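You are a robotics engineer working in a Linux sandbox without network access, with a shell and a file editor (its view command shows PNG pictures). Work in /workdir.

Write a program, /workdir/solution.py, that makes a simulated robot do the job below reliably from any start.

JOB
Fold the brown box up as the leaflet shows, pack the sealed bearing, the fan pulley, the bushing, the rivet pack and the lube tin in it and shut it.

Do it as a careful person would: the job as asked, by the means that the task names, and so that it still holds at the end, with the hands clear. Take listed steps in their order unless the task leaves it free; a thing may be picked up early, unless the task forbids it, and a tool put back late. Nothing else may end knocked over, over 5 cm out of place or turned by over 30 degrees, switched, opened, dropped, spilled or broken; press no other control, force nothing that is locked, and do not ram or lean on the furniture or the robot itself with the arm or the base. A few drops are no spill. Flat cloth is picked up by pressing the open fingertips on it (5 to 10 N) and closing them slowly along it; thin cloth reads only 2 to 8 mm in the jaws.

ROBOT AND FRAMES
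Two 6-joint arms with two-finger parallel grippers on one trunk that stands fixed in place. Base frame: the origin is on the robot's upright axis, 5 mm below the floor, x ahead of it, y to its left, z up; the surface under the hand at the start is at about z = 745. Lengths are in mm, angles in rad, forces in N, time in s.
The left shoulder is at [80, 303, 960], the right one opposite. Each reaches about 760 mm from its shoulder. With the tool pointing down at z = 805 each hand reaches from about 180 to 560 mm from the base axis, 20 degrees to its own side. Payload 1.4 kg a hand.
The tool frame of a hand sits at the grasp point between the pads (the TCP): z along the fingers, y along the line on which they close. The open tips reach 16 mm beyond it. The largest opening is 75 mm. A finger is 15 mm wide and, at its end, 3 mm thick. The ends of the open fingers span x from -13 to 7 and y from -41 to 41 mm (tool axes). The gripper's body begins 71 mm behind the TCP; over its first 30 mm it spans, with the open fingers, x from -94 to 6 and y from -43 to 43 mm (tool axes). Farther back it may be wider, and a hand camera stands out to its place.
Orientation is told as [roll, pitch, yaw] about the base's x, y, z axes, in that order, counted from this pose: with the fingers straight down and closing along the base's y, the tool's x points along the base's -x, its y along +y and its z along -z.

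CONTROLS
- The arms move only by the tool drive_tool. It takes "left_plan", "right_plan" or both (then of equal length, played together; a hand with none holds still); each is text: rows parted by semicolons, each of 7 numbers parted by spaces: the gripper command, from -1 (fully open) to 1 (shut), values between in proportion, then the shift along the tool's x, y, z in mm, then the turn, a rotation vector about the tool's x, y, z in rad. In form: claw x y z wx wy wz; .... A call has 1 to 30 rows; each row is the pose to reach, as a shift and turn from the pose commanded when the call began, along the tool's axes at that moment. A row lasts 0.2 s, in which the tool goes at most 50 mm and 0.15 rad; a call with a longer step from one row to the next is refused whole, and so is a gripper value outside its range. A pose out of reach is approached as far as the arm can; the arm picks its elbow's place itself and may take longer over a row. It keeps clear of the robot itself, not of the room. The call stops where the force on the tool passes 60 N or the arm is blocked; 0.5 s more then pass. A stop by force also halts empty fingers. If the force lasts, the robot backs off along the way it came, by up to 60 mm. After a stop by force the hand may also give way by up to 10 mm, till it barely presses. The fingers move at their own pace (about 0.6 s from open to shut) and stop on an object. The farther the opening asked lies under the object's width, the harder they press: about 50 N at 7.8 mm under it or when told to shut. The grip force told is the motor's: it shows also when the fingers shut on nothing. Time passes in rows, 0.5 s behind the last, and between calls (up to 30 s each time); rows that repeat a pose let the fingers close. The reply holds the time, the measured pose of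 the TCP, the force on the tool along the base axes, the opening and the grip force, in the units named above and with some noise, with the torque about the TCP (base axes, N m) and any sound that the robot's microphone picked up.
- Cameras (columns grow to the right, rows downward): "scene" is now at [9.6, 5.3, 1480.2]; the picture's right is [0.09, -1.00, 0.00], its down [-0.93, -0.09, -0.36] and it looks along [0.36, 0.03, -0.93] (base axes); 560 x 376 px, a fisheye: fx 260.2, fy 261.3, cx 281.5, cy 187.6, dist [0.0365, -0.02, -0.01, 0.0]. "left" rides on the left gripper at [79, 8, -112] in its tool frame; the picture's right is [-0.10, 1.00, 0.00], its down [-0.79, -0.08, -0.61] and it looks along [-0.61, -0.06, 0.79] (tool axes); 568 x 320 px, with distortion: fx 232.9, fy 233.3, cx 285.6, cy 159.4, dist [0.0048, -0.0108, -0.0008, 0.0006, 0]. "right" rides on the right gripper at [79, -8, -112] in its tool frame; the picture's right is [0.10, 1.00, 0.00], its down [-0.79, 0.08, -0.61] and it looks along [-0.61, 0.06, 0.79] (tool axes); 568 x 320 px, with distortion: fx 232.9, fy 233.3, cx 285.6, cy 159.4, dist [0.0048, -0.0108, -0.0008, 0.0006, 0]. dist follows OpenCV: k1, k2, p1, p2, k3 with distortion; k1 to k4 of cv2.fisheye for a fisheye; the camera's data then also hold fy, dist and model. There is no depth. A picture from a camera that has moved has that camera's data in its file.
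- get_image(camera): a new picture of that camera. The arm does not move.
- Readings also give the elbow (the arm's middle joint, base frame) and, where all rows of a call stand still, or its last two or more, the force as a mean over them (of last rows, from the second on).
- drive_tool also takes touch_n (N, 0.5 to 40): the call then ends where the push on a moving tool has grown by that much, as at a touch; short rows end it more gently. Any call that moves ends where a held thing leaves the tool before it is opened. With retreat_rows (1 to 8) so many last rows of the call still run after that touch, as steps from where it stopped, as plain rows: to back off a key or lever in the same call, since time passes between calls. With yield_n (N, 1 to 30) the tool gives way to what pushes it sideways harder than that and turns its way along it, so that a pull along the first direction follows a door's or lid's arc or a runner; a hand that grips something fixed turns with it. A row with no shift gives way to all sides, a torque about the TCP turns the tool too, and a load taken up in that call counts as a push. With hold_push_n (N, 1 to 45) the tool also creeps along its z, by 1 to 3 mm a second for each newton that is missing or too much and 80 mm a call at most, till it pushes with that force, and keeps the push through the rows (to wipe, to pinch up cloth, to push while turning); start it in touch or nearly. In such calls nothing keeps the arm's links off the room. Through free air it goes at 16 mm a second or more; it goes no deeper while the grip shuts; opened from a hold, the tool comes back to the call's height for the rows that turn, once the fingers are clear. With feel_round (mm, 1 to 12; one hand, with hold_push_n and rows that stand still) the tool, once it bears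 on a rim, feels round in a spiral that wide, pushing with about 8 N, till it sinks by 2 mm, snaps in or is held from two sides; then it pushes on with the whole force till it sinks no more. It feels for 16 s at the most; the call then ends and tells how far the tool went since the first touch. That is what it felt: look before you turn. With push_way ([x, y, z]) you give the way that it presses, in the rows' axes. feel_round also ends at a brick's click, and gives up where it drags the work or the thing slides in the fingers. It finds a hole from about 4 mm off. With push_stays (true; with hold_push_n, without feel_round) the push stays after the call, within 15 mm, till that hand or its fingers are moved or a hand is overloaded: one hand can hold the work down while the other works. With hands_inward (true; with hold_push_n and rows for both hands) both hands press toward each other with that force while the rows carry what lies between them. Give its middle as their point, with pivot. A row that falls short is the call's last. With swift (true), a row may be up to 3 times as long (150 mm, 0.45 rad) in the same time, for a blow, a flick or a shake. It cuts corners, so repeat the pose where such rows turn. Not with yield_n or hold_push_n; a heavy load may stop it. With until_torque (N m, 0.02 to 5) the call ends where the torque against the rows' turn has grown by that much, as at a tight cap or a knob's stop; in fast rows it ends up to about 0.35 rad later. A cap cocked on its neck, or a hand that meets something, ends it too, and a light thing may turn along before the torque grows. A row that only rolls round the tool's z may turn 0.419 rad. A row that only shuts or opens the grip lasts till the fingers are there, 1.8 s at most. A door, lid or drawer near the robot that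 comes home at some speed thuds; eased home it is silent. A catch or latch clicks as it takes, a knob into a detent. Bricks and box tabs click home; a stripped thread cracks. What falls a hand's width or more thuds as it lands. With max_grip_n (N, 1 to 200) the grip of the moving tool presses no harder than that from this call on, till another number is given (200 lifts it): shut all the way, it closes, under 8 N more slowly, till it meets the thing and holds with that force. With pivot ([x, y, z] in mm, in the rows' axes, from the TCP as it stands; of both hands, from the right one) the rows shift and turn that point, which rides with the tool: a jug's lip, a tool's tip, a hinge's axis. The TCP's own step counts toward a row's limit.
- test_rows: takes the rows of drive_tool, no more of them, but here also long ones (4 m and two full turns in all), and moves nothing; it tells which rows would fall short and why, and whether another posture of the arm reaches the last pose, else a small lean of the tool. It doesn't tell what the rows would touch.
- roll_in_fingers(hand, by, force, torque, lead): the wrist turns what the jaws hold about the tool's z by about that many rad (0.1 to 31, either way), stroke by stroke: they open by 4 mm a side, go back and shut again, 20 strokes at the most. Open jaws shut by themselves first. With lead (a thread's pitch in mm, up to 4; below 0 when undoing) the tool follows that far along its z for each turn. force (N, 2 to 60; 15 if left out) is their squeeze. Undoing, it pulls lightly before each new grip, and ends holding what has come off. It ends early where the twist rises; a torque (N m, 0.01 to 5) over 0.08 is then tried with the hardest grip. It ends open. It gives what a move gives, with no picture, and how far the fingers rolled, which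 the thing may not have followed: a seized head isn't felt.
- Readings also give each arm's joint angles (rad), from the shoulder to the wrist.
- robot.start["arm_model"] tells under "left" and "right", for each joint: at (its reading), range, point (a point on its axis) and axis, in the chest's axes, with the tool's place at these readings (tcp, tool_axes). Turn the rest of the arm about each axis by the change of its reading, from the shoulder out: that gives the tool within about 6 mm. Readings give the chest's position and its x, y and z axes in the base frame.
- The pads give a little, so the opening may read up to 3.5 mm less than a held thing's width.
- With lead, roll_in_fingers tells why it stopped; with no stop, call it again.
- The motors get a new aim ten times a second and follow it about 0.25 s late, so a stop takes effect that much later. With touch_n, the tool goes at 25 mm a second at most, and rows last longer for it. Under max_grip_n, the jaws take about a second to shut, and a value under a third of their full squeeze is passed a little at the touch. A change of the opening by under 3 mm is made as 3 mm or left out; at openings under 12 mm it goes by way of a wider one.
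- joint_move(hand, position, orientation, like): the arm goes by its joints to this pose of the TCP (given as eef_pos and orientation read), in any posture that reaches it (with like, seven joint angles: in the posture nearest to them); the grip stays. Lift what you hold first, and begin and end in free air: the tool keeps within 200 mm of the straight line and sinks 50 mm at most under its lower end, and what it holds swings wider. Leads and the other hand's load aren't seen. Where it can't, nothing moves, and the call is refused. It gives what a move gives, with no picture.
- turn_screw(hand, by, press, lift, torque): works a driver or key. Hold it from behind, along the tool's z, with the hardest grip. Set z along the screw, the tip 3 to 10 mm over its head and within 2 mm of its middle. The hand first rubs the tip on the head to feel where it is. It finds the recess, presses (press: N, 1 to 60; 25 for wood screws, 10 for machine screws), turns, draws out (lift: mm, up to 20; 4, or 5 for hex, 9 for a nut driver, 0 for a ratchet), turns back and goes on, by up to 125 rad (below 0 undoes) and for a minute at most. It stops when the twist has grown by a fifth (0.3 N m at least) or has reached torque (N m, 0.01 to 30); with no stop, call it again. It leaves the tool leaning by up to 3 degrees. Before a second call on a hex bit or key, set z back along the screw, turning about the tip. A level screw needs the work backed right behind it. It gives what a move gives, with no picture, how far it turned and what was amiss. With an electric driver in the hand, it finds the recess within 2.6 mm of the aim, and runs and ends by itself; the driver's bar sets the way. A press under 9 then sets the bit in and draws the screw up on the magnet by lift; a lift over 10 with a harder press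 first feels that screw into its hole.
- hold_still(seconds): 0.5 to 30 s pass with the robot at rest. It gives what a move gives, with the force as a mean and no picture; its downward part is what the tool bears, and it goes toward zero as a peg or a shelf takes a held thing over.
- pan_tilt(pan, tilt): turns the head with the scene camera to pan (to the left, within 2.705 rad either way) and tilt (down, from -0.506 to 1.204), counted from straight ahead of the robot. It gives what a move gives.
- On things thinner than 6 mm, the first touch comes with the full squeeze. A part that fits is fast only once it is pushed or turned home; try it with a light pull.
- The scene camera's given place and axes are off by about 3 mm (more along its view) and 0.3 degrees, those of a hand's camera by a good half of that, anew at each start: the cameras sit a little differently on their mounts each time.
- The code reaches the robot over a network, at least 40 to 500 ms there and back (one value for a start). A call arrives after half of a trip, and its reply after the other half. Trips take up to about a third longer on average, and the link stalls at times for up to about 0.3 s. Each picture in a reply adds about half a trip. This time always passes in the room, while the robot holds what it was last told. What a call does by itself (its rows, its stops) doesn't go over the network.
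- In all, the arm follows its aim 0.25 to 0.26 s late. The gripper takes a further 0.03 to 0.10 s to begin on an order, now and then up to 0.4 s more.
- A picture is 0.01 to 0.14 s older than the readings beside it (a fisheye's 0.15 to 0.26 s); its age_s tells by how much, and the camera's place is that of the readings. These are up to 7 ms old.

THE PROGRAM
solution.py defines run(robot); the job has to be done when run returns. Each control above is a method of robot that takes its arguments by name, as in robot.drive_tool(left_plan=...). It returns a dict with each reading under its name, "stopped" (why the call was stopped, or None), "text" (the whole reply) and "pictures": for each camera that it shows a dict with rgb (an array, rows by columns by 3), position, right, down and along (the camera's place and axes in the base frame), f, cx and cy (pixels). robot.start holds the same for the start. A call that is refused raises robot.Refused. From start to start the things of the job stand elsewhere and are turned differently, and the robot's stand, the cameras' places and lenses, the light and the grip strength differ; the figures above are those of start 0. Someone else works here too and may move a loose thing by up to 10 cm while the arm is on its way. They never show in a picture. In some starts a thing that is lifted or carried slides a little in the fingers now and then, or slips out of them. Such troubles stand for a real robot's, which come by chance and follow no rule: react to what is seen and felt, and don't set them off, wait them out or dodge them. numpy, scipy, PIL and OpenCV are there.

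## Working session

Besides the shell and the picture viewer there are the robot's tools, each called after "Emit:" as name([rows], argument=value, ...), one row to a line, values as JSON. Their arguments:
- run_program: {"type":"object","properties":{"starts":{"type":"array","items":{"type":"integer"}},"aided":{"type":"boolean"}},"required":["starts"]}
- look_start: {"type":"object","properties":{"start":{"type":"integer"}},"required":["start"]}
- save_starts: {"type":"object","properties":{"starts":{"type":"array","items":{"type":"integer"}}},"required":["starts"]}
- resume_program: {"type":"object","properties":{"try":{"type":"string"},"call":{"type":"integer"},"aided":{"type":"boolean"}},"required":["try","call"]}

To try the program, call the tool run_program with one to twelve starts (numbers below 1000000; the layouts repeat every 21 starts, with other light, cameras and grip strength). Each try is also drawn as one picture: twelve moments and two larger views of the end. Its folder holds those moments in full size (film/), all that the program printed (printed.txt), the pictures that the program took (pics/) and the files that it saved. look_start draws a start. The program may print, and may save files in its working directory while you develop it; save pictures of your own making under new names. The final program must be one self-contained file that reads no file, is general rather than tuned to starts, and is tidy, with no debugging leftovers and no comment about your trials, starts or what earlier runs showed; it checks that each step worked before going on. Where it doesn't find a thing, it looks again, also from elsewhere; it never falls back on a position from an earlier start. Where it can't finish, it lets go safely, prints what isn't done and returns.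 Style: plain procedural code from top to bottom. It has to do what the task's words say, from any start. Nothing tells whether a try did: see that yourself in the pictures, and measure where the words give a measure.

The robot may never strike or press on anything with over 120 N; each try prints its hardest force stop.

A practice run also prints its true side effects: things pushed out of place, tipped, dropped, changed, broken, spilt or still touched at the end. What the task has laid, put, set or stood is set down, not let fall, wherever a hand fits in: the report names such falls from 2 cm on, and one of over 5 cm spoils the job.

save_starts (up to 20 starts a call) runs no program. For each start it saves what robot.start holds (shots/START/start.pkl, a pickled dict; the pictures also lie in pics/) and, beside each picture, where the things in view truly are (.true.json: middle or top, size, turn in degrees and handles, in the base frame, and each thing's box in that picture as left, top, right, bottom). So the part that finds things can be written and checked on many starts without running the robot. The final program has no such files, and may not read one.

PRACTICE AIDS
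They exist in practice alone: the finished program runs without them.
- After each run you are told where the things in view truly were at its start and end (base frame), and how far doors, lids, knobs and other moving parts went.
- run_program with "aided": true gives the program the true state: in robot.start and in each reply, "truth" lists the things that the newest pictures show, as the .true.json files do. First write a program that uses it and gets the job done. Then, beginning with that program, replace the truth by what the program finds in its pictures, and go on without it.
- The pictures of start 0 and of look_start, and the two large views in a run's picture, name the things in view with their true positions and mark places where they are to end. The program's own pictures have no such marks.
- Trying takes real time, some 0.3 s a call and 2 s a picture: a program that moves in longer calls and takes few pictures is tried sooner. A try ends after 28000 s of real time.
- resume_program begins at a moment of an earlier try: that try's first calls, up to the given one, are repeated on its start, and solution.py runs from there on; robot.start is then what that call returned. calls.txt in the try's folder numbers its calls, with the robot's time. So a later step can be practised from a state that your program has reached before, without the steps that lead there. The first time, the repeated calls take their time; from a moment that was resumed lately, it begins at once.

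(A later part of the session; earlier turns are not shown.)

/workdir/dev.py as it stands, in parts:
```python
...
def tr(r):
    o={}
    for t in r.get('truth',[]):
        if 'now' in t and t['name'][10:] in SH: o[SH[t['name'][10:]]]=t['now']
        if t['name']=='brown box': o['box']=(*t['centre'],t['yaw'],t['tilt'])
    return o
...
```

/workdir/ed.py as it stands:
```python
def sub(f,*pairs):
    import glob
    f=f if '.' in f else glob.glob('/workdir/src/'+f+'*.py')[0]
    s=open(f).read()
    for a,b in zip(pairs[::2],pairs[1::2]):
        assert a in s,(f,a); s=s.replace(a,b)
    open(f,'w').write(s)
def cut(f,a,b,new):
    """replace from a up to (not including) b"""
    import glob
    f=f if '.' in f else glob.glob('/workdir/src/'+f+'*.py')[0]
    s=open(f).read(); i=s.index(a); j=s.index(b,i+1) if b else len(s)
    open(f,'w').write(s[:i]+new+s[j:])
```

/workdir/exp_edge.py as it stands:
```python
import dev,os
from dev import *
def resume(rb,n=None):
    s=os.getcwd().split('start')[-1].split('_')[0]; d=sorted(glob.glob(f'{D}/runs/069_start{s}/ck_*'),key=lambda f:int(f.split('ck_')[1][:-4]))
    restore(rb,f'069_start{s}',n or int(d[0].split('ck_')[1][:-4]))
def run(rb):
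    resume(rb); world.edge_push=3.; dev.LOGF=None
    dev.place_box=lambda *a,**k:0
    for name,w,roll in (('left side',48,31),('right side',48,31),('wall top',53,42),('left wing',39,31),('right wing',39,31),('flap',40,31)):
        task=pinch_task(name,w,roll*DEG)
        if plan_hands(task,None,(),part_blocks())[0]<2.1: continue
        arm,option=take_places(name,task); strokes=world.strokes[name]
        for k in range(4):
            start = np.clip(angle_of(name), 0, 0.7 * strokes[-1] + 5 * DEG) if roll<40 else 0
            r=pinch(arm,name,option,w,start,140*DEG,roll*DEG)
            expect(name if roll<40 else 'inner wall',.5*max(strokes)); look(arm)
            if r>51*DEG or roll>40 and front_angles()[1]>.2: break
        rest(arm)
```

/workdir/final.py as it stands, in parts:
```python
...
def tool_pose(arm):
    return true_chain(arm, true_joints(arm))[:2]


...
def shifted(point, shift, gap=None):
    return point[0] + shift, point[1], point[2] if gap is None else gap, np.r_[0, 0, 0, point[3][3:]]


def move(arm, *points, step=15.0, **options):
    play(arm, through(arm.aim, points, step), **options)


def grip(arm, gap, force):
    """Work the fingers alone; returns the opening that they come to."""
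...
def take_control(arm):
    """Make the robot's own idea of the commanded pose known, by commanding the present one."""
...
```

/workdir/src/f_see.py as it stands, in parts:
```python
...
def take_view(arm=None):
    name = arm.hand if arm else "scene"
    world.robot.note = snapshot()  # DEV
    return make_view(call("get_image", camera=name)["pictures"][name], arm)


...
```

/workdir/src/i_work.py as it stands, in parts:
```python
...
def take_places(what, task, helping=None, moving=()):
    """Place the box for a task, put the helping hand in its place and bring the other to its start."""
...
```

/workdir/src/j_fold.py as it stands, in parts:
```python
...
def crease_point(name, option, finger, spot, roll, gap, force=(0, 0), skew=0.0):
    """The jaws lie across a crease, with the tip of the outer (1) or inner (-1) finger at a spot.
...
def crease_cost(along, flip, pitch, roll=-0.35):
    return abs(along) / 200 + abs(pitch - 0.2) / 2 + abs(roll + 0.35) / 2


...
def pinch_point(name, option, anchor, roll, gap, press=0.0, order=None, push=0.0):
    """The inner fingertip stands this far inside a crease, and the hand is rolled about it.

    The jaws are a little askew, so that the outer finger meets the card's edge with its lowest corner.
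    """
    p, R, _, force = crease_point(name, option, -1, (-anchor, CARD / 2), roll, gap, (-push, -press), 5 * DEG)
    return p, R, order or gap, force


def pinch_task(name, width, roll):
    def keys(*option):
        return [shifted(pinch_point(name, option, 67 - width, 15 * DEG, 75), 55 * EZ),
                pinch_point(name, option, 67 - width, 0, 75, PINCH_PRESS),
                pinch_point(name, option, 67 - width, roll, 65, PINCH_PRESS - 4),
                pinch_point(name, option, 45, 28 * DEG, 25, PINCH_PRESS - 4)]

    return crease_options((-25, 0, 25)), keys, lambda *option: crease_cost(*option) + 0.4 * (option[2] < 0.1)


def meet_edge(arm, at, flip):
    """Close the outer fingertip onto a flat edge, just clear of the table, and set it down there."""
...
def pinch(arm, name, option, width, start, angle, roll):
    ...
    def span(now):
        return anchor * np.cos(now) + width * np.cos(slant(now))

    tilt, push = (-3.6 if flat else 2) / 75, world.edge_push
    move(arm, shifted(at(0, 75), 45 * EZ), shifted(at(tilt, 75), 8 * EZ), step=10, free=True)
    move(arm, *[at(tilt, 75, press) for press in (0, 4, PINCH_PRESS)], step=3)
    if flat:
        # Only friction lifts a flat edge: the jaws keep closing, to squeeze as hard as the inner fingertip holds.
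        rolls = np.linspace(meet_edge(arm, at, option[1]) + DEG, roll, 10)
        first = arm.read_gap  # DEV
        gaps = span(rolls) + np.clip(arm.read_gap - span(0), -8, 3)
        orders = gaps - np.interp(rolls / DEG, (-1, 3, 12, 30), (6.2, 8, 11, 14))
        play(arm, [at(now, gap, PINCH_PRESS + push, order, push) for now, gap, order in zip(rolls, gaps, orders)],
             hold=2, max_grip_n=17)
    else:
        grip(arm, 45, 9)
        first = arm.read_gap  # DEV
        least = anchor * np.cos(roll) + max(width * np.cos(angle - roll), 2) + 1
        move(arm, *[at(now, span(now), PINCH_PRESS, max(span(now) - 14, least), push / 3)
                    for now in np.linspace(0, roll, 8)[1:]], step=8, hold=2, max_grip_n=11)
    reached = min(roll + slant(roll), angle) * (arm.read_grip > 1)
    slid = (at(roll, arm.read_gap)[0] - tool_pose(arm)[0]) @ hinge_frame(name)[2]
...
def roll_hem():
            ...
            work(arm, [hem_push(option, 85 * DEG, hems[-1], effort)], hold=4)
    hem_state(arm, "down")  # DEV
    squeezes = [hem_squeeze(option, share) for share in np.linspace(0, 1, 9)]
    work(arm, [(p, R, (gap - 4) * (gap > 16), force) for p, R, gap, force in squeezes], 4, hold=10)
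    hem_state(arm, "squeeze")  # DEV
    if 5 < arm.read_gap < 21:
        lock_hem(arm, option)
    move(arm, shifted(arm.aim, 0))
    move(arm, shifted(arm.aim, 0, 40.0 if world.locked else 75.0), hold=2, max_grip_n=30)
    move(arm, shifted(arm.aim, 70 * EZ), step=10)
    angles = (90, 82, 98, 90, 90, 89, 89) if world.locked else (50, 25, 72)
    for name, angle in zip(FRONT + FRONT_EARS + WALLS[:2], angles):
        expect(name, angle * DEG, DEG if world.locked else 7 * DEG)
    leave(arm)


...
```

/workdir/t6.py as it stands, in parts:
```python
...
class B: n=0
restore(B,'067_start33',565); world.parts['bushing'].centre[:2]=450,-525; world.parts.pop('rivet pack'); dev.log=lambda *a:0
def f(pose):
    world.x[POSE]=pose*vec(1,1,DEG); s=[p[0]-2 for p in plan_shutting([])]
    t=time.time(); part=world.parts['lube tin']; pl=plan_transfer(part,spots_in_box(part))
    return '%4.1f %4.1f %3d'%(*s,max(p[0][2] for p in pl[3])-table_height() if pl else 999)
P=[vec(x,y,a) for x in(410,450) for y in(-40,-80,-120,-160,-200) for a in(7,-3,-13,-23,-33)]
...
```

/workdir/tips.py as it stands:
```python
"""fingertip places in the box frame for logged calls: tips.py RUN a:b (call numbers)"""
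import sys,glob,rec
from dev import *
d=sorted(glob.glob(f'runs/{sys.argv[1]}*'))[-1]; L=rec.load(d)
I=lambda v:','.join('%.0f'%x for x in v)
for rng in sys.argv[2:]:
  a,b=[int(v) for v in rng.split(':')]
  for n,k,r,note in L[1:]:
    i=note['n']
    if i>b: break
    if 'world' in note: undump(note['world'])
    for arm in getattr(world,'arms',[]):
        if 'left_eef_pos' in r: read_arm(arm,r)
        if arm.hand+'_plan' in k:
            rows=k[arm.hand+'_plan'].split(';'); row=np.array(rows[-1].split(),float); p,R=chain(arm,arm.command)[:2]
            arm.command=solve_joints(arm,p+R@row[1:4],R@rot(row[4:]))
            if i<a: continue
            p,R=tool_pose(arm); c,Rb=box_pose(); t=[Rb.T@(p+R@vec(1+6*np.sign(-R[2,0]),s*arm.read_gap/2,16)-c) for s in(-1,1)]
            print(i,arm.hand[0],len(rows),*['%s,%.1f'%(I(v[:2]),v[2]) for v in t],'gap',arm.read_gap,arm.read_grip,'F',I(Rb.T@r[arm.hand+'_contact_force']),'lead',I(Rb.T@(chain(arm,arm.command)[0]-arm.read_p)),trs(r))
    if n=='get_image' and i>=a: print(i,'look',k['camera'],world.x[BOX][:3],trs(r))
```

Emit:
resume_program(try="069_start44", call=49, aided=true)

```text
start 44: the program ran to its end; ended at 559 s after 242 calls; force stops 0; side effects: none; picture: runs/077_start44/film.png
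truly, at the start (base frame, mm): brown box middle [445.0, 58.0, 748.0], turned 33.0 degrees; sealed bearing middle [600.0, -205.0, 755.0], turned -58.0 degrees; brown box inside top [444.0, 59.0, 749.0], turned 33.0 degrees; fan pulley middle [757.0, -239.0, 757.0], turned -114.0 degrees; bushing middle [387.0, -320.0, 755.0], turned 138.0 degrees; rivet pack middle [629.0, 542.0, 757.0], turned -161.0 degrees; lube tin middle [702.0, 433.0, 757.0], turned 161.0 degrees; brown box lid flap middle [264.0, 336.0, 748.0], turned to 0.0 degrees (shut 90.0, open 0.0); brown box right lid wing middle [417.0, 313.0, 748.0], turned to 0.0 degrees (shut 90.0, open 0.0); brown box lid middle [322.0, 248.0, 748.0], turned to -0.0 degrees (shut 90.0, open 0.0); brown box left lid wing middle [223.0, 187.0, 748.0], turned to 0.0 degrees (shut 90.0, open 0.0); brown box left front ear middle [404.0, -109.0, 748.0], turned to -0.0 degrees (shut 90.0, open 0.0); brown box right back ear middle [488.0, 223.0, 748.0], turned to 0.0 degrees (shut 90.0, open 0.0); brown box back wall middle [382.0, 155.0, 748.0], turned to -0.0 degrees (shut 90.0, open 0.0)
truly, at the end (base frame, mm): brown box middle [444.0, 63.0, 748.0], turned 33.0 degrees; sealed bearing middle [600.0, -205.0, 755.0], turned -58.0 degrees; brown box inside top [443.0, 64.0, 749.0], turned 33.0 degrees; fan pulley middle [757.0, -239.0, 757.0], turned -114.0 degrees; bushing middle [387.0, -320.0, 755.0], turned 138.0 degrees; rivet pack middle [629.0, 542.0, 757.0], turned -161.0 degrees; lube tin middle [702.0, 433.0, 757.0], turned 161.0 degrees; brown box lid flap middle [263.0, 342.0, 748.0], turned to 0.1 degrees (shut 90.0, open 0.0); brown box left lid wing middle [222.0, 193.0, 748.0], turned to 0.0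 degrees (shut 90.0, open 0.0); brown box lid middle [321.0, 253.0, 748.0], turned to 0.0 degrees (shut 90.0, open 0.0); brown box right lid wing middle [416.0, 318.0, 748.0], turned to 0.2 degrees (shut 90.0, open 0.0); brown box left back ear middle [277.0, 92.0, 755.0], turned to 0.0 degrees (shut 90.0, open 0.0); brown box back wall middle [381.0, 160.0, 748.0], turned to -0.1 degrees (shut 90.0, open 0.0); brown box left front ear middle [403.0, -103.0, 755.0], turned to -0.0 degrees (shut 90.0, open 0.0); brown box right back ear middle [486.0, 228.0, 748.0], turned to 0.1 degrees (shut 90.0, open 0.0); brown box left side middle [339.0, -5.0, 755.0], turned to 18.6 degrees (shut 90.0, open 0.0)
truly, parts that move: brown box lid flap turns from 90 (shut) to 0 (open) degrees: 0 at the start, 0 to 0.1 on the way, 0.1 at the end; brown box right lid wing turns from 90 (shut) to 0 (open) degrees: 0 at the start, 0 to 0.5 on the way, 0.2 at the end; brown box lid turns from 90 (shut) to 0 (open) degrees: -0 at the start, -0 to 0.1 on the way, 0 at the end; brown box left lid wing turns from 90 (shut) to 0 (open) degrees: 0 at the start, 0 to 0 on the way, 0 at the end; brown box left front ear turns from 90 (shut) to 0 (open) degrees: -0 at the start, -0 to -0 on the way, -0 at the end; brown box right back ear turns from 90 (shut) to 0 (open) degrees: 0 at the start, 0 to 0.1 on the way, 0.1 at the end; brown box back wall turns from 90 (shut) to 0 (open) degrees: -0 at the start, -0.1 to -0 on the way, -0.1 at the end; brown box left back ear turns from 90 (shut) to 0 (open) degrees: 0 at the start, 0 to 0 on the way, 0 at the end
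plan left side l [0.0,-1.0,0.2] [] 0.99
L52 0.89 @454,57,33 err9,-1,1,0
tilt -2.7/-2.7/....-1.6/.......-2.8 12.0
 pinch 19 e3 [65.2 48.4 0.1 -3.5] want 0 tip -85,2,-1 F -4,2,33 box=(445,58,748,33,0)
L72 0.92 Ls-3(0)
tilt -2.7/-2.7/....-1.6/........-2.7 15.7
 pinch 19 e6 [62.5 44.4 0.1 -4.3] want 0 tip -87,1,0 F -7,0,31 
tilt -2.6/-2.6/....-1.2/........-2.9 14.3
 pinch 19 e9 [62.8 43.9 0. -4.3] want 0 tip -86,-1,1 F -8,2,27 Ls=2
tilt -2.6/-2.6/....-1.9/......-2.7 15.0
 pinch 19 e11 [64.3 48. 7.8 -13.7] want 43 tip -97,2,2 F -10,-1,22 Ls=40
L133 0.88 Ls12(19)
plan right side l [-25.0,1.0,0.2] [] 0.5
tilt -3.1/-3.1/...-3.3/-3.3 15.6
 pinch 19 e11 [67. 48.4 0. 1.1] want 0 tip 81,28,2 F 6,-2,24 Ls=19
L149 0.83 Rs3(0)
tilt -3.1/-3.1/....-3.0/-3.0 16.9
 pinch 19 e11 [68. 50.4 0.1 1.9] want 0 tip 80,30,2 F 6,-2,25 
tilt -3.0/-3.0/...-3.2/-3.2 12.1
 pinch 19 e11 [68.2 50.9 0. 1.6] want 0 tip 80,29,2 F 7,-2,26 
tilt -3.0/-3.0/..-3.3/-3.3 11.7
 pinch 19 e11 [67. 49.4 0. 0.2] want 0 tip 82,29,2 F 7,-2,25 
L185 0.83 Rs0
plan wall top r [0.0,-1.0,0.3] [] 0.86
tilt -2.6/-2.6/.....-1.2/........-2.6 10.8
 pinch 14 e11 [65.5 45.8 0.1 0.6] want 0 tip -2,-124,1 F -1,-5,19 I=11
L211 0.87 I5(11)
tilt -2.5/-2.5/.....-0.7/........-2.9 10.0
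 pinch 14 e11 [60.3 44.1 7.4 -10.2] want 52 tip -2,-136,3 F -1,-7,18 I=50 T=10
L233 0.86 I27(22)
plan right wing l [25.0,1.0,0.2] [] 0.86
tilt -2.4/-2.4/...-2.9/-2.9 11.7
 pinch 28 e11 [63.9 41.7 0.1 -2.7] want 0 tip 70,214,1 F 9,0,19 box=(443,63,748,33,0)
tilt -2.3/-2.3/....-2.1/...-2.5 15.9
 pinch 28 e11 [62.5 40.4 0.1 -3.9] want 0 tip 72,213,1 F 9,-2,21 
L265 0.80 @451,62,32
tilt -2.3/-2.3/...-3.0/-3.0 16.6
 pinch 28 e11 [62.8 41.1 0. -3.5] want 0 tip 71,213,1 F 9,-1,19 
L277 0.80 Rw3(0)
tilt -2.4/-2.4/....-2.5/-2.5 11.6
 pinch 28 e11 [64. 41.7 0.1 -2.9] want 0 tip 71,213,1 F 9,-1,20 
L290 0.80 Rw0
```

```bash
cd /workdir && cat > exp.py <<'EOF'
import dev,os
from dev import *
from exp_edge import resume
def run(rb):
    resume(rb); dev.LOGF=None
    dev.place_box=lambda *a,**k:0
    name,w,K='right side',48,'Rs'
    arm,option=take_places(name,pinch_task(name,w,31*DEG)); take_view()
    anchor=19
    def trial(pitch,skew,G,push):
        o=(option[0],option[1],pitch*DEG)
        def at(roll,gap,press=0.,order=None,push=0.):
            p,R,_,f=crease_point(name,o,-1,(-anchor,1.5),roll,gap,(-push,-press),skew*DEG); return p,R,order or gap,f
        tilt=lambda:75*o[1]*tool_pose(arm)[1][2,1]
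        t=-3.4/75
        move(arm,shifted(at(t,75),8*EZ),step=20,free=True)
        move(arm,*[at(t,75,p) for p in (0,4,33)],step=4)
        s=['%.1f'%tilt()]
        g=grip(arm,45,G); s.append('%.1f g%.1f/%.0f a%.1f'%(tilt(),g,arm.read_grip,tr(world.last)[K]))
        for r in (1,5,9):
            move(arm,at(r*DEG,g,33+push,g-8,push),step=4,max_grip_n=G)
            s.append('| %.1f g%.1f/%.0f h%.1f'%(tilt()+3,arm.read_gap,arm.read_grip,48*np.sin(tr(world.last)[K]*DEG)))
            if arm.read_grip<1: break
        print(pitch,skew,G,push,':',*s)
        move(arm,at(3*DEG,75,10),shifted(at(0,75),8*EZ),step=12)
        if not arm.in_step: move(arm,shifted(arm.aim,30*EZ)); take_control(arm)
    for pitch in (0,10,20,35):
        for skew in (-8,-3,3):
            trial(pitch,skew,10,6)
    for G,push in ((6,3),(6,9),(16,3),(16,9)):
        for skew in (-5,0): trial(20,skew,G,push)
EOF
```

```text
(no output)
```

Emit:
resume_program(try="069_start44", call=49, aided=true)

```text
start 44: the program ran to its end; ended at 372 s after 118 calls; force stops 0; side effects: none; picture: runs/078_start44/film.png
truly, at the start (base frame, mm): brown box middle [445.0, 58.0, 748.0], turned 33.0 degrees; sealed bearing middle [600.0, -205.0, 755.0], turned -58.0 degrees; brown box inside top [444.0, 59.0, 749.0], turned 33.0 degrees; fan pulley middle [757.0, -239.0, 757.0], turned -114.0 degrees; bushing middle [387.0, -320.0, 755.0], turned 138.0 degrees; rivet pack middle [629.0, 542.0, 757.0], turned -161.0 degrees; lube tin middle [702.0, 433.0, 757.0], turned 161.0 degrees; brown box lid flap middle [264.0, 336.0, 748.0], turned to 0.0 degrees (shut 90.0, open 0.0); brown box right lid wing middle [417.0, 313.0, 748.0], turned to 0.0 degrees (shut 90.0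, open 0.0); brown box lid middle [322.0, 248.0, 748.0], turned to -0.0 degrees (shut 90.0, open 0.0); brown box left lid wing middle [223.0, 187.0, 748.0], turned to 0.0 degrees (shut 90.0, open 0.0); brown box left front ear middle [404.0, -109.0, 748.0], turned to -0.0 degrees (shut 90.0, open 0.0); brown box right back ear middle [488.0, 223.0, 748.0], turned to 0.0 degrees (shut 90.0, open 0.0); brown box back wall middle [382.0, 155.0, 748.0], turned to -0.0 degrees (shut 90.0, open 0.0)
truly, at the end (base frame, mm): brown box middle [444.0, 57.0, 748.0], turned 33.0 degrees; sealed bearing middle [600.0, -205.0, 755.0], turned -58.0 degrees; brown box inside top [443.0, 58.0, 749.0], turned 33.0 degrees; fan pulley middle [757.0, -239.0, 757.0], turned -114.0 degrees; bushing middle [387.0, -320.0, 755.0], turned 138.0 degrees; lube tin middle [702.0, 433.0, 757.0], turned 161.0 degrees; brown box right side middle [550.0, 124.0, 748.0], turned to 0.1 degrees (shut 90.0, open 0.0); brown box right back ear middle [487.0, 221.0, 748.0], turned to 0.0 degrees (shut 90.0, open 0.0); brown box right front ear middle [613.0, 25.0, 748.0], turned to 0.1 degrees (shut 90.0, open 0.0); brown box back wall middle [381.0, 154.0, 748.0], turned to 0.0 degrees (shut 90.0, open 0.0); brown box front wall middle [506.0, -41.0, 748.0], turned to 0.0 degrees (shut 90.0, open 0.0); brown box wall top middle [521.0, -64.0, 748.0], turned to -0.0 degrees (shut 90.0, open 0.0); brown box right lid wing middle [418.0, 312.0, 748.0], turned to 0.0 degrees (shut 90.0, open 0.0); brown box inner wall middle [535.0, -87.0, 748.0], turned to -0.0 degrees (shut 90.0, open 0.0); brown box lid middle [322.0, 247.0, 748.0], turned to -0.0 degrees (shut 90.0, open 0.0); leaflet middle [766.0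, 87.0, 879.0], turned -82.0 degrees
truly, parts that move: brown box lid flap turns from 90 (shut) to 0 (open) degrees: 0 at the start, 0 to 0 on the way, 0 at the end; brown box right lid wing turns from 90 (shut) to 0 (open) degrees: 0 at the start, 0 to 0 on the way, 0 at the end; brown box lid turns from 90 (shut) to 0 (open) degrees: -0 at the start, -0 to -0 on the way, -0 at the end; brown box left lid wing turns from 90 (shut) to 0 (open) degrees: 0 at the start, 0 to 0 on the way, 0 at the end; brown box left front ear turns from 90 (shut) to 0 (open) degrees: -0 at the start, -0 to -0 on the way, -0 at the end; brown box right back ear turns from 90 (shut) to 0 (open) degrees: 0 at the start, 0 to 0 on the way, 0 at the end; brown box back wall turns from 90 (shut) to 0 (open) degrees: -0 at the start, -0 to -0 on the way, 0 at the end; brown box left back ear turns from 90 (shut) to 0 (open) degrees: 0 at the start, 0 to 0 on the way, 0 at the end
plan right side l [-25.0,1.0,0.2] [] 0.62
L52 0.89 @455,55,33 err10,-3,1,0
0 -8 10 6 : -3.0 -3.1 g74.4/14 a0.2 | 2.0 g74.2/13 h1.5 | 6.6 g73.8/10 h6.1 | 11.9 g67.3/0 h0.0
0 -3 10 6 : -3.1 -3.2 g74.0/12 a0.2 | 1.5 g73.8/11 h1.6 | 6.7 g73.3/9 h6.1 | 11.5 g67.3/0 h0.3
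0 3 10 6 : -3.1 -3.2 g74.5/12 a0.3 | 0.8 g74.5/12 h1.4 | 6.6 g74.2/10 h7.0 | 11.2 g74.0/8 h11.4
10 -8 10 6 : -3.0 -2.9 g65.2/6 a0.0 | 3.9 g57.1/0 h0.0
10 -3 10 6 : -2.8 -3.0 g69.5/6 a0.0 | 3.4 g61.3/0 h0.0
10 3 10 6 : -2.8 -3.0 g65.0/6 a0.1 | 4.9 g61.9/12 h3.8 | 8.9 g61.8/10 h7.1 | 14.5 g55.6/0 h0.0
20 -8 10 6 : -3.1 -3.2 g72.8/6 a0.0 | 3.6 g65.2/0 h0.0
20 -3 10 6 : -3.2 -3.5 g64.6/7 a0.0 | 3.5 g55.9/0 h0.2
20 3 10 6 : -3.1 -3.2 g70.0/7 a0.2 | 3.8 g61.6/0 h0.2
35 -8 10 6 : -3.5 -3.5 g72.0/6 a0.2 | 2.8 g64.3/0 h0.0
35 -3 10 6 : -3.5 -3.7 g67.0/6 a0.0 | 3.1 g59.4/0 h0.0
35 3 10 6 : -3.5 -3.9 g62.4/8 a0.0 | 5.3 g62.2/7 h4.0 | 9.7 g55.4/0 h0.3
20 -5 6 3 : -3.2 -3.2 g72.1/4 a0.4 | 3.3 g64.8/0 h0.0
20 0 6 3 : -3.1 -3.1 g72.5/6 a0.0 | 4.0 g64.8/0 h0.0
20 -5 6 9 : -3.1 -3.2 g71.7/6 a0.0 | 4.3 g62.8/0 h0.0
20 0 6 9 : -3.1 -3.1 g72.5/6 a0.0 | 4.0 g63.8/0 h0.0
20 -5 16 3 : -3.2 -3.5 g65.0/11 a0.0 | 4.7 g57.8/0 h0.6
20 0 16 3 : -3.0 -3.5 g63.1/12 a0.7 | 5.2 g62.7/11 h5.1 | 9.8 g61.8/13 h7.8 | 14.4 g55.2/0 h0.0
20 -5 16 9 : -3.1 -3.6 g62.8/12 a0.0 | 5.1 g61.6/16 h3.8 | 9.5 g54.4/0 h0.5
20 0 16 9 : -3.1 -3.4 g63.4/12 a0.6 | 4.6 g63.1/11 h4.8 | 9.3 g62.8/9 h8.3 | 14.0 g59.1/0 h0.1
```

```bash
cd /workdir && export OMP_NUM_THREADS=1 && python tips.py 078 53:55 60:62 67:69 74:76 84:86 101:103 116:118 149:151| cut -c1-120 | grep -v look; python tips.py 075 229:232 | cut -c1-120
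```

```text
54 l 7 79,42,2.5 154,33,-0.1 gap 75.0 0.1 F 1,-3,10 lead -32,40,-44 
55 l 8 76,34,-2.6 150,22,-5.6 gap 75.0 0.1 F 1,-0,37 lead -21,26,-126 
60 l 6 78,33,2.3 151,23,1.2 gap 74.5 0.1 F 3,-3,12 lead -26,29,-37 
61 l 2 77,32,2.2 151,26,-0.5 gap 75.0 0.0 F 2,-2,14 lead -35,40,-46 
62 l 8 75,34,-2.6 150,28,-5.7 gap 74.8 0.0 F -1,-0,36 lead -20,27,-126 
67 l 6 77,32,2.0 152,28,0.3 gap 74.7 0.0 F 2,-1,10 lead -29,32,-39 
68 l 2 76,30,2.3 151,31,-0.3 gap 75.0 0.4 F 0,-1,14 lead -37,42,-48 
69 l 8 73,31,-2.9 148,33,-6.0 gap 75.0 0.9 F -0,-2,36 lead -16,30,-125 
74 l 6 74,27,1.3 149,30,-0.7 gap 75.0 0.4 F 1,-1,11 lead -29,38,-40 
75 l 4 77,28,11.7 151,18,6.9 gap 75.0 0.0 F 4,-6,-0 lead 8,-12,16 box=(442,55,748,33,0)
76 l 9 80,27,-3.1 153,15,-6.0 gap 74.5 0.0 F -8,5,30 lead -6,24,-99 
84 l 6 81,27,1.2 156,22,-0.1 gap 75.0 0.1 F -5,5,0 lead -6,4,-9 
85 l 2 84,23,15.2 159,27,11.1 gap 75.0 0.0 F 0,-0,-1 lead 0,-7,26 
86 l 9 80,28,-2.8 155,33,-5.6 gap 74.7 0.1 F -5,3,30 lead -9,30,-99 
101 l 6 80,25,2.1 155,20,1.2 gap 75.0 0.1 F -4,4,0 lead -4,4,-9 
102 l 2 74,27,7.1 149,31,1.3 gap 75.0 0.1 F 2,-4,-2 lead -2,2,17 
103 l 9 81,27,-4.4 155,30,-7.4 gap 74.8 0.1 F -3,1,29 lead -25,65,-94 
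116 l 9 79,26,2.6 153,23,0.3 gap 74.8 0.1 F -4,4,1 lead -5,1,-7 
117 l 2 80,25,8.7 154,29,4.5 gap 74.8 0.2 F 3,-3,-0 lead 12,-3,17 
118 l 8 79,26,-4.4 153,29,-7.9 gap 74.8 0.1 F -1,-0,28 lead -46,99,-92 
149 l 9 82,28,-3.6 156,28,-6.6 gap 74.7 0.0 F -4,2,29 lead -24,62,-95 
150 l 5 83,28,-4.2 146,27,-7.1 gap 63.1 12.4 F -2,2,31 lead -20,62,-95 
151 l 2 83,29,-4.0 145,28,-2.2 gap 62.7 10.9 F 6,-0,32 lead -62,88,-98 Rs=6
229 l 8 77,225,15.5 152,222,12.9 gap 75.0 0.0 F -2,1,1 lead -0,8,-14 Ls=27 box=(437,68,748,33,0)
230 l 8 87,222,1.4 162,219,1.9 gap 75.0 0.1 F 0,1,26 lead -10,8,-57 
231 l 3 88,222,1.2 163,220,1.6 gap 75.0 0.0 F -2,-2,25 lead -17,20,-51 
232 l 1 88,222,1.1 162,220,1.6 gap 74.8 0.0 F 1,-2,25 lead -19,21,-51 
```

```bash
cd /workdir && python - <<'EOF'
s=open('exp.py').read()
s=s.replace("'right side',48,'Rs'","'left side',48,'Ls'").replace("g=grip(arm,45,G);","meet_edge(arm,at,o[1]); g=arm.read_gap;").replace("(1,5,9)","(4,8,10)")
s=s[:s.index("    for pitch in (0,10")]+'''    dev.log=lambda *a:0
    for pitch in (-20,-8,0,8,20):
        for skew in (-3,0,3):
            trial(pitch,skew,13,5)
'''
open('exp.py','w').write(s)
EOF
```

```text
(no output)
```

Emit:
resume_program(try="069_start44", call=49, aided=true)

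```text
start 44: the program ran to its end; ended at 135 s after 4 calls; force stops 0; side effects: none; picture: runs/079_start44/film.png
truly, at the start (base frame, mm): brown box middle [445.0, 58.0, 748.0], turned 33.0 degrees; sealed bearing middle [600.0, -205.0, 755.0], turned -58.0 degrees; brown box inside top [444.0, 59.0, 749.0], turned 33.0 degrees; fan pulley middle [757.0, -239.0, 757.0], turned -114.0 degrees; bushing middle [387.0, -320.0, 755.0], turned 138.0 degrees; rivet pack middle [629.0, 542.0, 757.0], turned -161.0 degrees; lube tin middle [702.0, 433.0, 757.0], turned 161.0 degrees; brown box lid flap middle [264.0, 336.0, 748.0], turned to 0.0 degrees (shut 90.0, open 0.0); brown box right lid wing middle [417.0, 313.0, 748.0], turned to 0.0 degrees (shut 90.0, open 0.0); brown box lid middle [322.0, 248.0, 748.0], turned to -0.0 degrees (shut 90.0, open 0.0); brown box left lid wing middle [223.0, 187.0, 748.0], turned to 0.0 degrees (shut 90.0, open 0.0); brown box left front ear middle [404.0, -109.0, 748.0], turned to -0.0 degrees (shut 90.0, open 0.0); brown box right back ear middle [488.0, 223.0, 748.0], turned to 0.0 degrees (shut 90.0, open 0.0); brown box back wall middle [382.0, 155.0, 748.0], turned to -0.0 degrees (shut 90.0, open 0.0)
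truly, at the end (base frame, mm): brown box middle [445.0, 58.0, 748.0], turned 33.0 degrees; sealed bearing middle [600.0, -205.0, 755.0], turned -58.0 degrees; brown box inside top [444.0, 59.0, 749.0], turned 33.0 degrees; fan pulley middle [757.0, -239.0, 757.0], turned -114.0 degrees; bushing middle [387.0, -320.0, 755.0], turned 138.0 degrees; rivet pack middle [629.0, 542.0, 757.0], turned -161.0 degrees; brown box left side middle [340.0, -11.0, 748.0], turned to 0.0 degrees (shut 90.0, open 0.0); brown box left front ear middle [404.0, -109.0, 748.0], turned to -0.0 degrees (shut 90.0, open 0.0); brown box left back ear middle [277.0, 86.0, 748.0], turned to 0.0 degrees (shut 90.0, open 0.0); brown box front wall middle [508.0, -39.0, 748.0], turned to -0.0 degrees (shut 90.0, open 0.0); brown box back wall middle [382.0, 155.0, 748.0], turned to -0.0 degrees (shut 90.0, open 0.0); brown box wall top middle [523.0, -62.0, 748.0], turned to -0.0 degrees (shut 90.0, open 0.0); brown box inner wall middle [538.0, -85.0, 748.0], turned to -0.0 degrees (shut 90.0, open 0.0); brown box left lid wing middle [223.0, 187.0, 748.0], turned to 0.0 degrees (shut 90.0, open 0.0); brown box right side middle [550.0, 126.0, 748.0], turned to 0.0 degrees (shut 90.0, open 0.0); brown box lid middle [322.0, 248.0, 748.0], turned to -0.0 degrees (shut 90.0, open 0.0)
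truly, parts that move: brown box lid flap turns from 90 (shut) to 0 (open) degrees: 0 at the start, 0 to 0 on the way, 0 at the end; brown box right lid wing turns from 90 (shut) to 0 (open) degrees: 0 at the start, 0 to 0 on the way, 0 at the end; brown box lid turns from 90 (shut) to 0 (open) degrees: -0 at the start, -0 to -0 on the way, -0 at the end; brown box left lid wing turns from 90 (shut) to 0 (open) degrees: 0 at the start, 0 to 0 on the way, 0 at the end; brown box left front ear turns from 90 (shut) to 0 (open) degrees: -0 at the start, -0 to -0 on the way, -0 at the end; brown box right back ear turns from 90 (shut) to 0 (open) degrees: 0 at the start, 0 to 0 on the way, 0 at the end; brown box back wall turns from 90 (shut) to 0 (open) degrees: -0 at the start, -0 to -0 on the way, -0 at the end; brown box left back ear turns from 90 (shut) to 0 (open) degrees: 0 at the start, 0 to 0 on the way, 0 at the end
plan left side l [0.0,-1.0,0.2] [] 0.99
L52 0.89 @454,56,33 err9,-2,1,0
EXC Failed("a pose is out of the left arm's reach") ['run:30', 'trial:16', 'move:160', 'play:123', 'track:117']
EXC Failed("a pose is out of the left arm's reach") ['run:30','trial:16','move:160','play:123','track:117']
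```

```bash
cd /workdir && python - <<'EOF'
s=open('exp.py').read()
s=s.replace("            trial(pitch,skew,13,5)","            try: trial(pitch,skew,13,5)\n            except Failed as e: print(pitch,e)").replace("(-20,-8,0,8,20)","(20,10,4,0,-8)")
open('exp.py','w').write(s)
EOF
```

```text
(no output)
```

Emit:
resume_program(try="069_start44", call=49, aided=true)

```text
start 44: the program ran to its end; ended at 562 s after 292 calls; force stops 0; side effects: none; picture: runs/080_start44/film.png
truly, at the start (base frame, mm): brown box middle [445.0, 58.0, 748.0], turned 33.0 degrees; sealed bearing middle [600.0, -205.0, 755.0], turned -58.0 degrees; brown box inside top [444.0, 59.0, 749.0], turned 33.0 degrees; fan pulley middle [757.0, -239.0, 757.0], turned -114.0 degrees; bushing middle [387.0, -320.0, 755.0], turned 138.0 degrees; rivet pack middle [629.0, 542.0, 757.0], turned -161.0 degrees; lube tin middle [702.0, 433.0, 757.0], turned 161.0 degrees; brown box lid flap middle [264.0, 336.0, 748.0], turned to 0.0 degrees (shut 90.0, open 0.0); brown box right lid wing middle [417.0, 313.0, 748.0], turned to 0.0 degrees (shut 90.0, open 0.0); brown box lid middle [322.0, 248.0, 748.0], turned to -0.0 degrees (shut 90.0, open 0.0); brown box left lid wing middle [223.0, 187.0, 748.0], turned to 0.0 degrees (shut 90.0, open 0.0); brown box left front ear middle [404.0, -109.0, 748.0], turned to -0.0 degrees (shut 90.0, open 0.0); brown box right back ear middle [488.0, 223.0, 748.0], turned to 0.0 degrees (shut 90.0, open 0.0); brown box back wall middle [382.0, 155.0, 748.0], turned to -0.0 degrees (shut 90.0, open 0.0)
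truly, at the end (base frame, mm): brown box middle [446.0, 57.0, 748.0], turned 33.0 degrees; sealed bearing middle [600.0, -205.0, 755.0], turned -58.0 degrees; brown box inside top [445.0, 58.0, 749.0], turned 33.0 degrees; fan pulley middle [757.0, -239.0, 757.0], turned -114.0 degrees; bushing middle [387.0, -320.0, 755.0], turned 138.0 degrees; rivet pack middle [629.0, 542.0, 757.0], turned -161.0 degrees; lube tin middle [702.0, 433.0, 757.0], turned 161.0 degrees; brown box left side middle [340.0, -10.0, 751.0], turned to 9.0 degrees (shut 90.0, open 0.0); brown box left back ear middle [279.0, 87.0, 751.0], turned to -0.0 degrees (shut 90.0, open 0.0); brown box left front ear middle [404.0, -109.0, 751.0], turned to -0.0 degrees (shut 90.0, open 0.0); brown box back wall middle [384.0, 155.0, 748.0], turned to 0.0 degrees (shut 90.0, open 0.0); brown box front wall middle [508.0, -41.0, 748.0], turned to 0.0 degrees (shut 90.0, open 0.0); brown box wall top middle [523.0, -64.0, 748.0], turned to -0.0 degrees (shut 90.0, open 0.0); brown box inner wall middle [538.0, -87.0, 748.0], turned to -0.0 degrees (shut 90.0, open 0.0); brown box left lid wing middle [225.0, 188.0, 748.0], turned to 0.0 degrees (shut 90.0, open 0.0); brown box right side middle [552.0, 124.0, 748.0], turned to -0.0 degrees (shut 90.0, open 0.0)
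truly, parts that move: brown box lid flap turns from 90 (shut) to 0 (open) degrees: 0 at the start, 0 to 0 on the way, 0 at the end; brown box right lid wing turns from 90 (shut) to 0 (open) degrees: 0 at the start, 0 to 0 on the way, 0 at the end; brown box lid turns from 90 (shut) to 0 (open) degrees: -0 at the start, -0 to -0 on the way, -0 at the end; brown box left lid wing turns from 90 (shut) to 0 (open) degrees: 0 at the start, 0 to 0 on the way, 0 at the end; brown box left front ear turns from 90 (shut) to 0 (open) degrees: -0 at the start, -0 to -0 on the way, -0 at the end; brown box right back ear turns from 90 (shut) to 0 (open) degrees: 0 at the start, 0 to 0 on the way, 0 at the end; brown box back wall turns from 90 (shut) to 0 (open) degrees: -0 at the start, -0 to -0 on the way, 0 at the end; brown box left back ear turns from 90 (shut) to 0 (open) degrees: 0 at the start, 0 to 0 on the way, -0 at the end
plan left side l [0.0,-1.0,0.2] [] 0.99
L52 0.89 @454,56,33 err9,-2,1,0
20 -3 13 5 : -2.6 -2.8 g63.3/11 a-0.0 | 9.2 g62.8/9 h6.8 | 14.4 g56.5/0 h0.0
20 0 13 5 : -2.6 -2.8 g63.1/9 a-0.0 | 9.1 g62.5/15 h7.3 | 14.5 g62.2/13 h11.5 | 17.1 g62.1/12 h12.9
20 3 13 5 : -2.5 -2.6 g64.6/10 a-0.0 | 8.0 g64.3/9 h6.5 | 13.2 g63.8/14 h11.0 | 15.8 g63.6/13 h12.4
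10 -3 13 5 : -2.8 -3.0 g65.2/10 a1.1 | 8.7 g58.5/0 h1.9
10 0 13 5 : -2.7 -2.9 g67.6/12 a1.6 | 7.5 g67.2/10 h7.8 | 13.1 g66.9/11 h12.7 | 15.1 g66.8/9 h14.6
10 3 13 5 : -2.6 -3.0 g63.8/8 a0.8 | 9.5 g63.0/14 h8.7 | 14.2 g62.7/12 h12.7 | 16.4 g62.5/11 h14.6
4 -3 13 5 : -3.0 -3.1 g66.8/16 a2.0 | 8.7 g66.5/13 h9.2 | 13.0 g66.0/11 h13.2 | 15.2 g65.8/10 h15.2
4 0 13 5 : -2.9 -3.2 g65.4/16 a4.7 | 8.8 g65.1/15 h9.9 | 13.7 g64.6/13 h14.3 | 15.9 g64.5/11 h16.0
4 3 13 5 : -3.0 -3.0 g66.0/12 a4.1 | 8.6 g65.5/10 h11.0 | 14.0 g65.1/10 h15.6 | 16.1 g64.8/11 h17.4
0 -3 13 5 : -3.1 -3.3 g66.1/15 a4.4 | 8.7 g65.5/13 h11.5 | 13.8 g65.2/10 h13.4 | 15.8 g65.0/10 h15.2
0 0 13 5 : -3.1 -3.4 g65.8/12 a5.1 | 8.3 g65.2/9 h11.7 | 13.6 g64.8/9 h16.3 | 15.9 g64.5/10 h18.3
0 3 13 5 : -3.0 -3.3 g63.9/16 a4.8 | 9.6 g63.4/13 h12.4 | 13.7 g63.1/11 h16.0 | 16.5 g62.8/11 h18.1
-8 -3 13 5 : -2.7 -2.9 g64.6/12 a6.0 | 8.5 g64.2/9 h12.2 | 14.0 g63.8/15 h16.8 | 15.9 g63.4/14 h18.8
-8 0 13 5 : -2.7 -2.9 g64.3/12 a7.1 | 9.2 g63.8/8 h13.6 | 13.9 g63.1/15 h17.5 | 15.7 g62.8/14 h19.2
-8 3 13 5 : -2.7 -2.8 g66.3/11 a6.7 | 8.7 g65.8/17 h12.9 | 13.5 g65.2/14 h17.0 | 16.1 g65.0/12 h19.4
```

```bash
cd /workdir && cat > /tmp/e1.py <<'EOF'
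from ed import *
sub('j_fold','(-push, -press), 5 * DEG)','(-push, -press), 2.5 * DEG)',
'lambda *option: crease_cost(*option) + 0.4 * (option[2] < 0.1)','lambda along, _, pitch: abs(along) / 200 + abs(pitch - 0.05) / 2',
'np.linspace(meet_edge(arm, at, option[1]) + DEG, roll, 10)','np.linspace(meet_edge(arm, at, option[1]) + DEG, roll, 22)',
'(6.2, 8, 11, 14))','(6.2, 7.5, 10, 14))','hold=2, max_grip_n=17)','hold=2, max_grip_n=30)')
EOF
PYTHONPATH=. python /tmp/e1.py; cp exp_edge.py exp.py
```

```text
(no output)
```

Emit:
resume_program(try="069_start44", call=49, aided=true)

```text
start 44: the program ran to its end; ended at 489 s after 193 calls; force stops 0; side effects: none; picture: runs/081_start44/film.png
truly, at the start (base frame, mm): brown box middle [445.0, 58.0, 748.0], turned 33.0 degrees; sealed bearing middle [600.0, -205.0, 755.0], turned -58.0 degrees; brown box inside top [444.0, 59.0, 749.0], turned 33.0 degrees; fan pulley middle [757.0, -239.0, 757.0], turned -114.0 degrees; bushing middle [387.0, -320.0, 755.0], turned 138.0 degrees; rivet pack middle [629.0, 542.0, 757.0], turned -161.0 degrees; lube tin middle [702.0, 433.0, 757.0], turned 161.0 degrees; brown box lid flap middle [264.0, 336.0, 748.0], turned to 0.0 degrees (shut 90.0, open 0.0); brown box right lid wing middle [417.0, 313.0, 748.0], turned to 0.0 degrees (shut 90.0, open 0.0); brown box lid middle [322.0, 248.0, 748.0], turned to -0.0 degrees (shut 90.0, open 0.0); brown box left lid wing middle [223.0, 187.0, 748.0], turned to 0.0 degrees (shut 90.0, open 0.0); brown box left front ear middle [404.0, -109.0, 748.0], turned to -0.0 degrees (shut 90.0, open 0.0); brown box right back ear middle [488.0, 223.0, 748.0], turned to 0.0 degrees (shut 90.0, open 0.0);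 brown box back wall middle [382.0, 155.0, 748.0], turned to -0.0 degrees (shut 90.0, open 0.0)
truly, at the end (base frame, mm): brown box middle [430.0, 58.0, 748.0], turned 34.0 degrees; sealed bearing middle [600.0, -205.0, 755.0], turned -58.0 degrees; brown box inside top [429.0, 59.0, 749.0], turned 34.0 degrees; fan pulley middle [757.0, -239.0, 757.0], turned -114.0 degrees; bushing middle [387.0, -320.0, 755.0], turned 138.0 degrees; rivet pack middle [629.0, 542.0, 757.0], turned -161.0 degrees; lube tin middle [702.0, 433.0, 757.0], turned 161.0 degrees; brown box lid flap middle [242.0, 332.0, 748.0], turned to 0.1 degrees (shut 90.0, open 0.0); brown box lid middle [302.0, 244.0, 748.0], turned to 0.0 degrees (shut 90.0, open 0.0); brown box left lid wing middle [205.0, 182.0, 748.0], turned to -0.0 degrees (shut 90.0, open 0.0); brown box right lid wing middle [395.0, 312.0, 754.0], turned to 20.3 degrees (shut 90.0, open 0.0); brown box left back ear middle [263.0, 83.0, 757.0], turned to 0.0 degrees (shut 90.0, open 0.0); brown box back wall middle [365.0, 153.0, 748.0], turned to -0.0 degrees (shut 90.0, open 0.0); brown box left front ear middle [395.0, -109.0, 757.0], turned to -0.0 degrees (shut 90.0, open 0.0); brown box right back ear middle [467.0, 223.0, 758.0], turned to 0.1 degrees (shut 90.0, open 0.0); brown box left side middle [328.0, -12.0, 757.0], turned to 22.0 degrees (shut 90.0, open 0.0)
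truly, parts that move: brown box lid flap turns from 90 (shut) to 0 (open) degrees: 0 at the start, 0 to 0.1 on the way, 0.1 at the end; brown box right lid wing turns from 90 (shut) to 0 (open) degrees: 0 at the start, 0 to 46 on the way, 20.3 at the end; brown box lid turns from 90 (shut) to 0 (open) degrees: -0 at the start, -0 to 0.1 on the way, 0 at the end; brown box left lid wing turns from 90 (shut) to 0 (open) degrees: 0 at the start, 0 to 0 on the way, -0 at the end; brown box left front ear turns from 90 (shut) to 0 (open) degrees: -0 at the start, -0 to -0 on the way, -0 at the end; brown box right back ear turns from 90 (shut) to 0 (open) degrees: 0 at the start, 0 to 0.1 on the way, 0.1 at the end; brown box back wall turns from 90 (shut) to 0 (open) degrees: -0 at the start, -0.1 to -0 on the way, -0 at the end; brown box left back ear turns from 90 (shut) to 0 (open) degrees: 0 at the start, 0 to 0 on the way, 0 at the end
plan left side l [0.0,-1.0,0.2] [] 0.94
L52 0.89 @454,56,33 err9,-2,1,0
tilt -2.7/-2.7/....-1.9/........-2.8 16.0
 pinch 19 e3 [64.3 44.4 0. -9.4] want 0 tip -92,1,-1 F -5,2,33 box=(445,58,748,33,0)
tilt -2.8/-2.8/....-1.3/........-3.1 8.4
 pinch 19 e6 [61.6 46.2 6.8 -17.5] want 43 tip -101,0,2 F -9,0,30 Ls=38
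L94 0.90 Ls8(14)
tilt -2.7/-2.7/....-1.6/.......-3.1 6.6
 pinch 19 e9 [61.5 43.9 8.6 -18.2] want 51 tip -101,-1,2 F -10,1,25 Ls=51
L114 0.89 Ls13(22)
plan right side l [-25.0,1.0,0.2] [] 0.48
tilt -3.0/-3.0/..-3.3/-3.3 16.8
 pinch 19 e11 [68.2 51.6 0.1 -5.4] want 0 tip 88,29,2 F 7,-1,26 Ls=22 Rs=4
L129 0.82 Rs3 @459,55,33
tilt -3.1/-3.1/..-3.3/-3.3 17.0
 pinch 19 e11 [66.3 48.8 6.3 -13.7] want 46 tip 96,28,2 F 10,-1,24 Rs=42
L140 0.82 Rs18
tilt -3.1/-3.1/..-3.4/-3.4 16.2
 pinch 21 e11 [65.4 44.7 6.5 -15.7] want 63 tip 96,26,2 F 11,-2,22 Rs=55
L151 0.83 Rs22(25)
plan wall top r [0.0,-1.0,0.3] [] 0.84
L155 0.89 @452,55,33
tilt -2.6/-2.6/.....-1.1/........-2.7 11.3
 pinch 14 e11 [64.3 45.4 0. -12.3] want 0 tip -1,-138,1 F -2,-8,16 I=5 Rs=25
L177 0.89 I2(5) @449,62,33
tilt -2.6/-2.6/.....-0.5/........-2.8 12.1
 pinch 14 e11 [60.6 43.4 6.7 -15. ] want 52 tip 0,-140,2 F 2,-9,17 I=42 T=8 box=(438,65,748,33,0)
L199 0.84 I25(17)
plan right wing l [0.0,1.0,0.0] [] 0.98
L203 0.82 @443,66,32
tilt -1.0/.....-2.6/......-3.3/-3.3 11.8
 pinch 28 e11 [58.5 39. 0.1 -9. ] want 0 tip 77,236,2 F 11,-1,20 Rw=9
L223 0.82 Rw1(9)
tilt -1.2/....-2.3/.....-3.4/-3.4 16.3
 pinch 28 e11 [56.2 38.9 5.6 -10.3] want 54 tip 79,235,2 F 14,-2,21 Rw=46 box=(430,58,748,34,0)
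L241 0.84 Rw26(20) @435,57,33 err5,-1,1,-1
```

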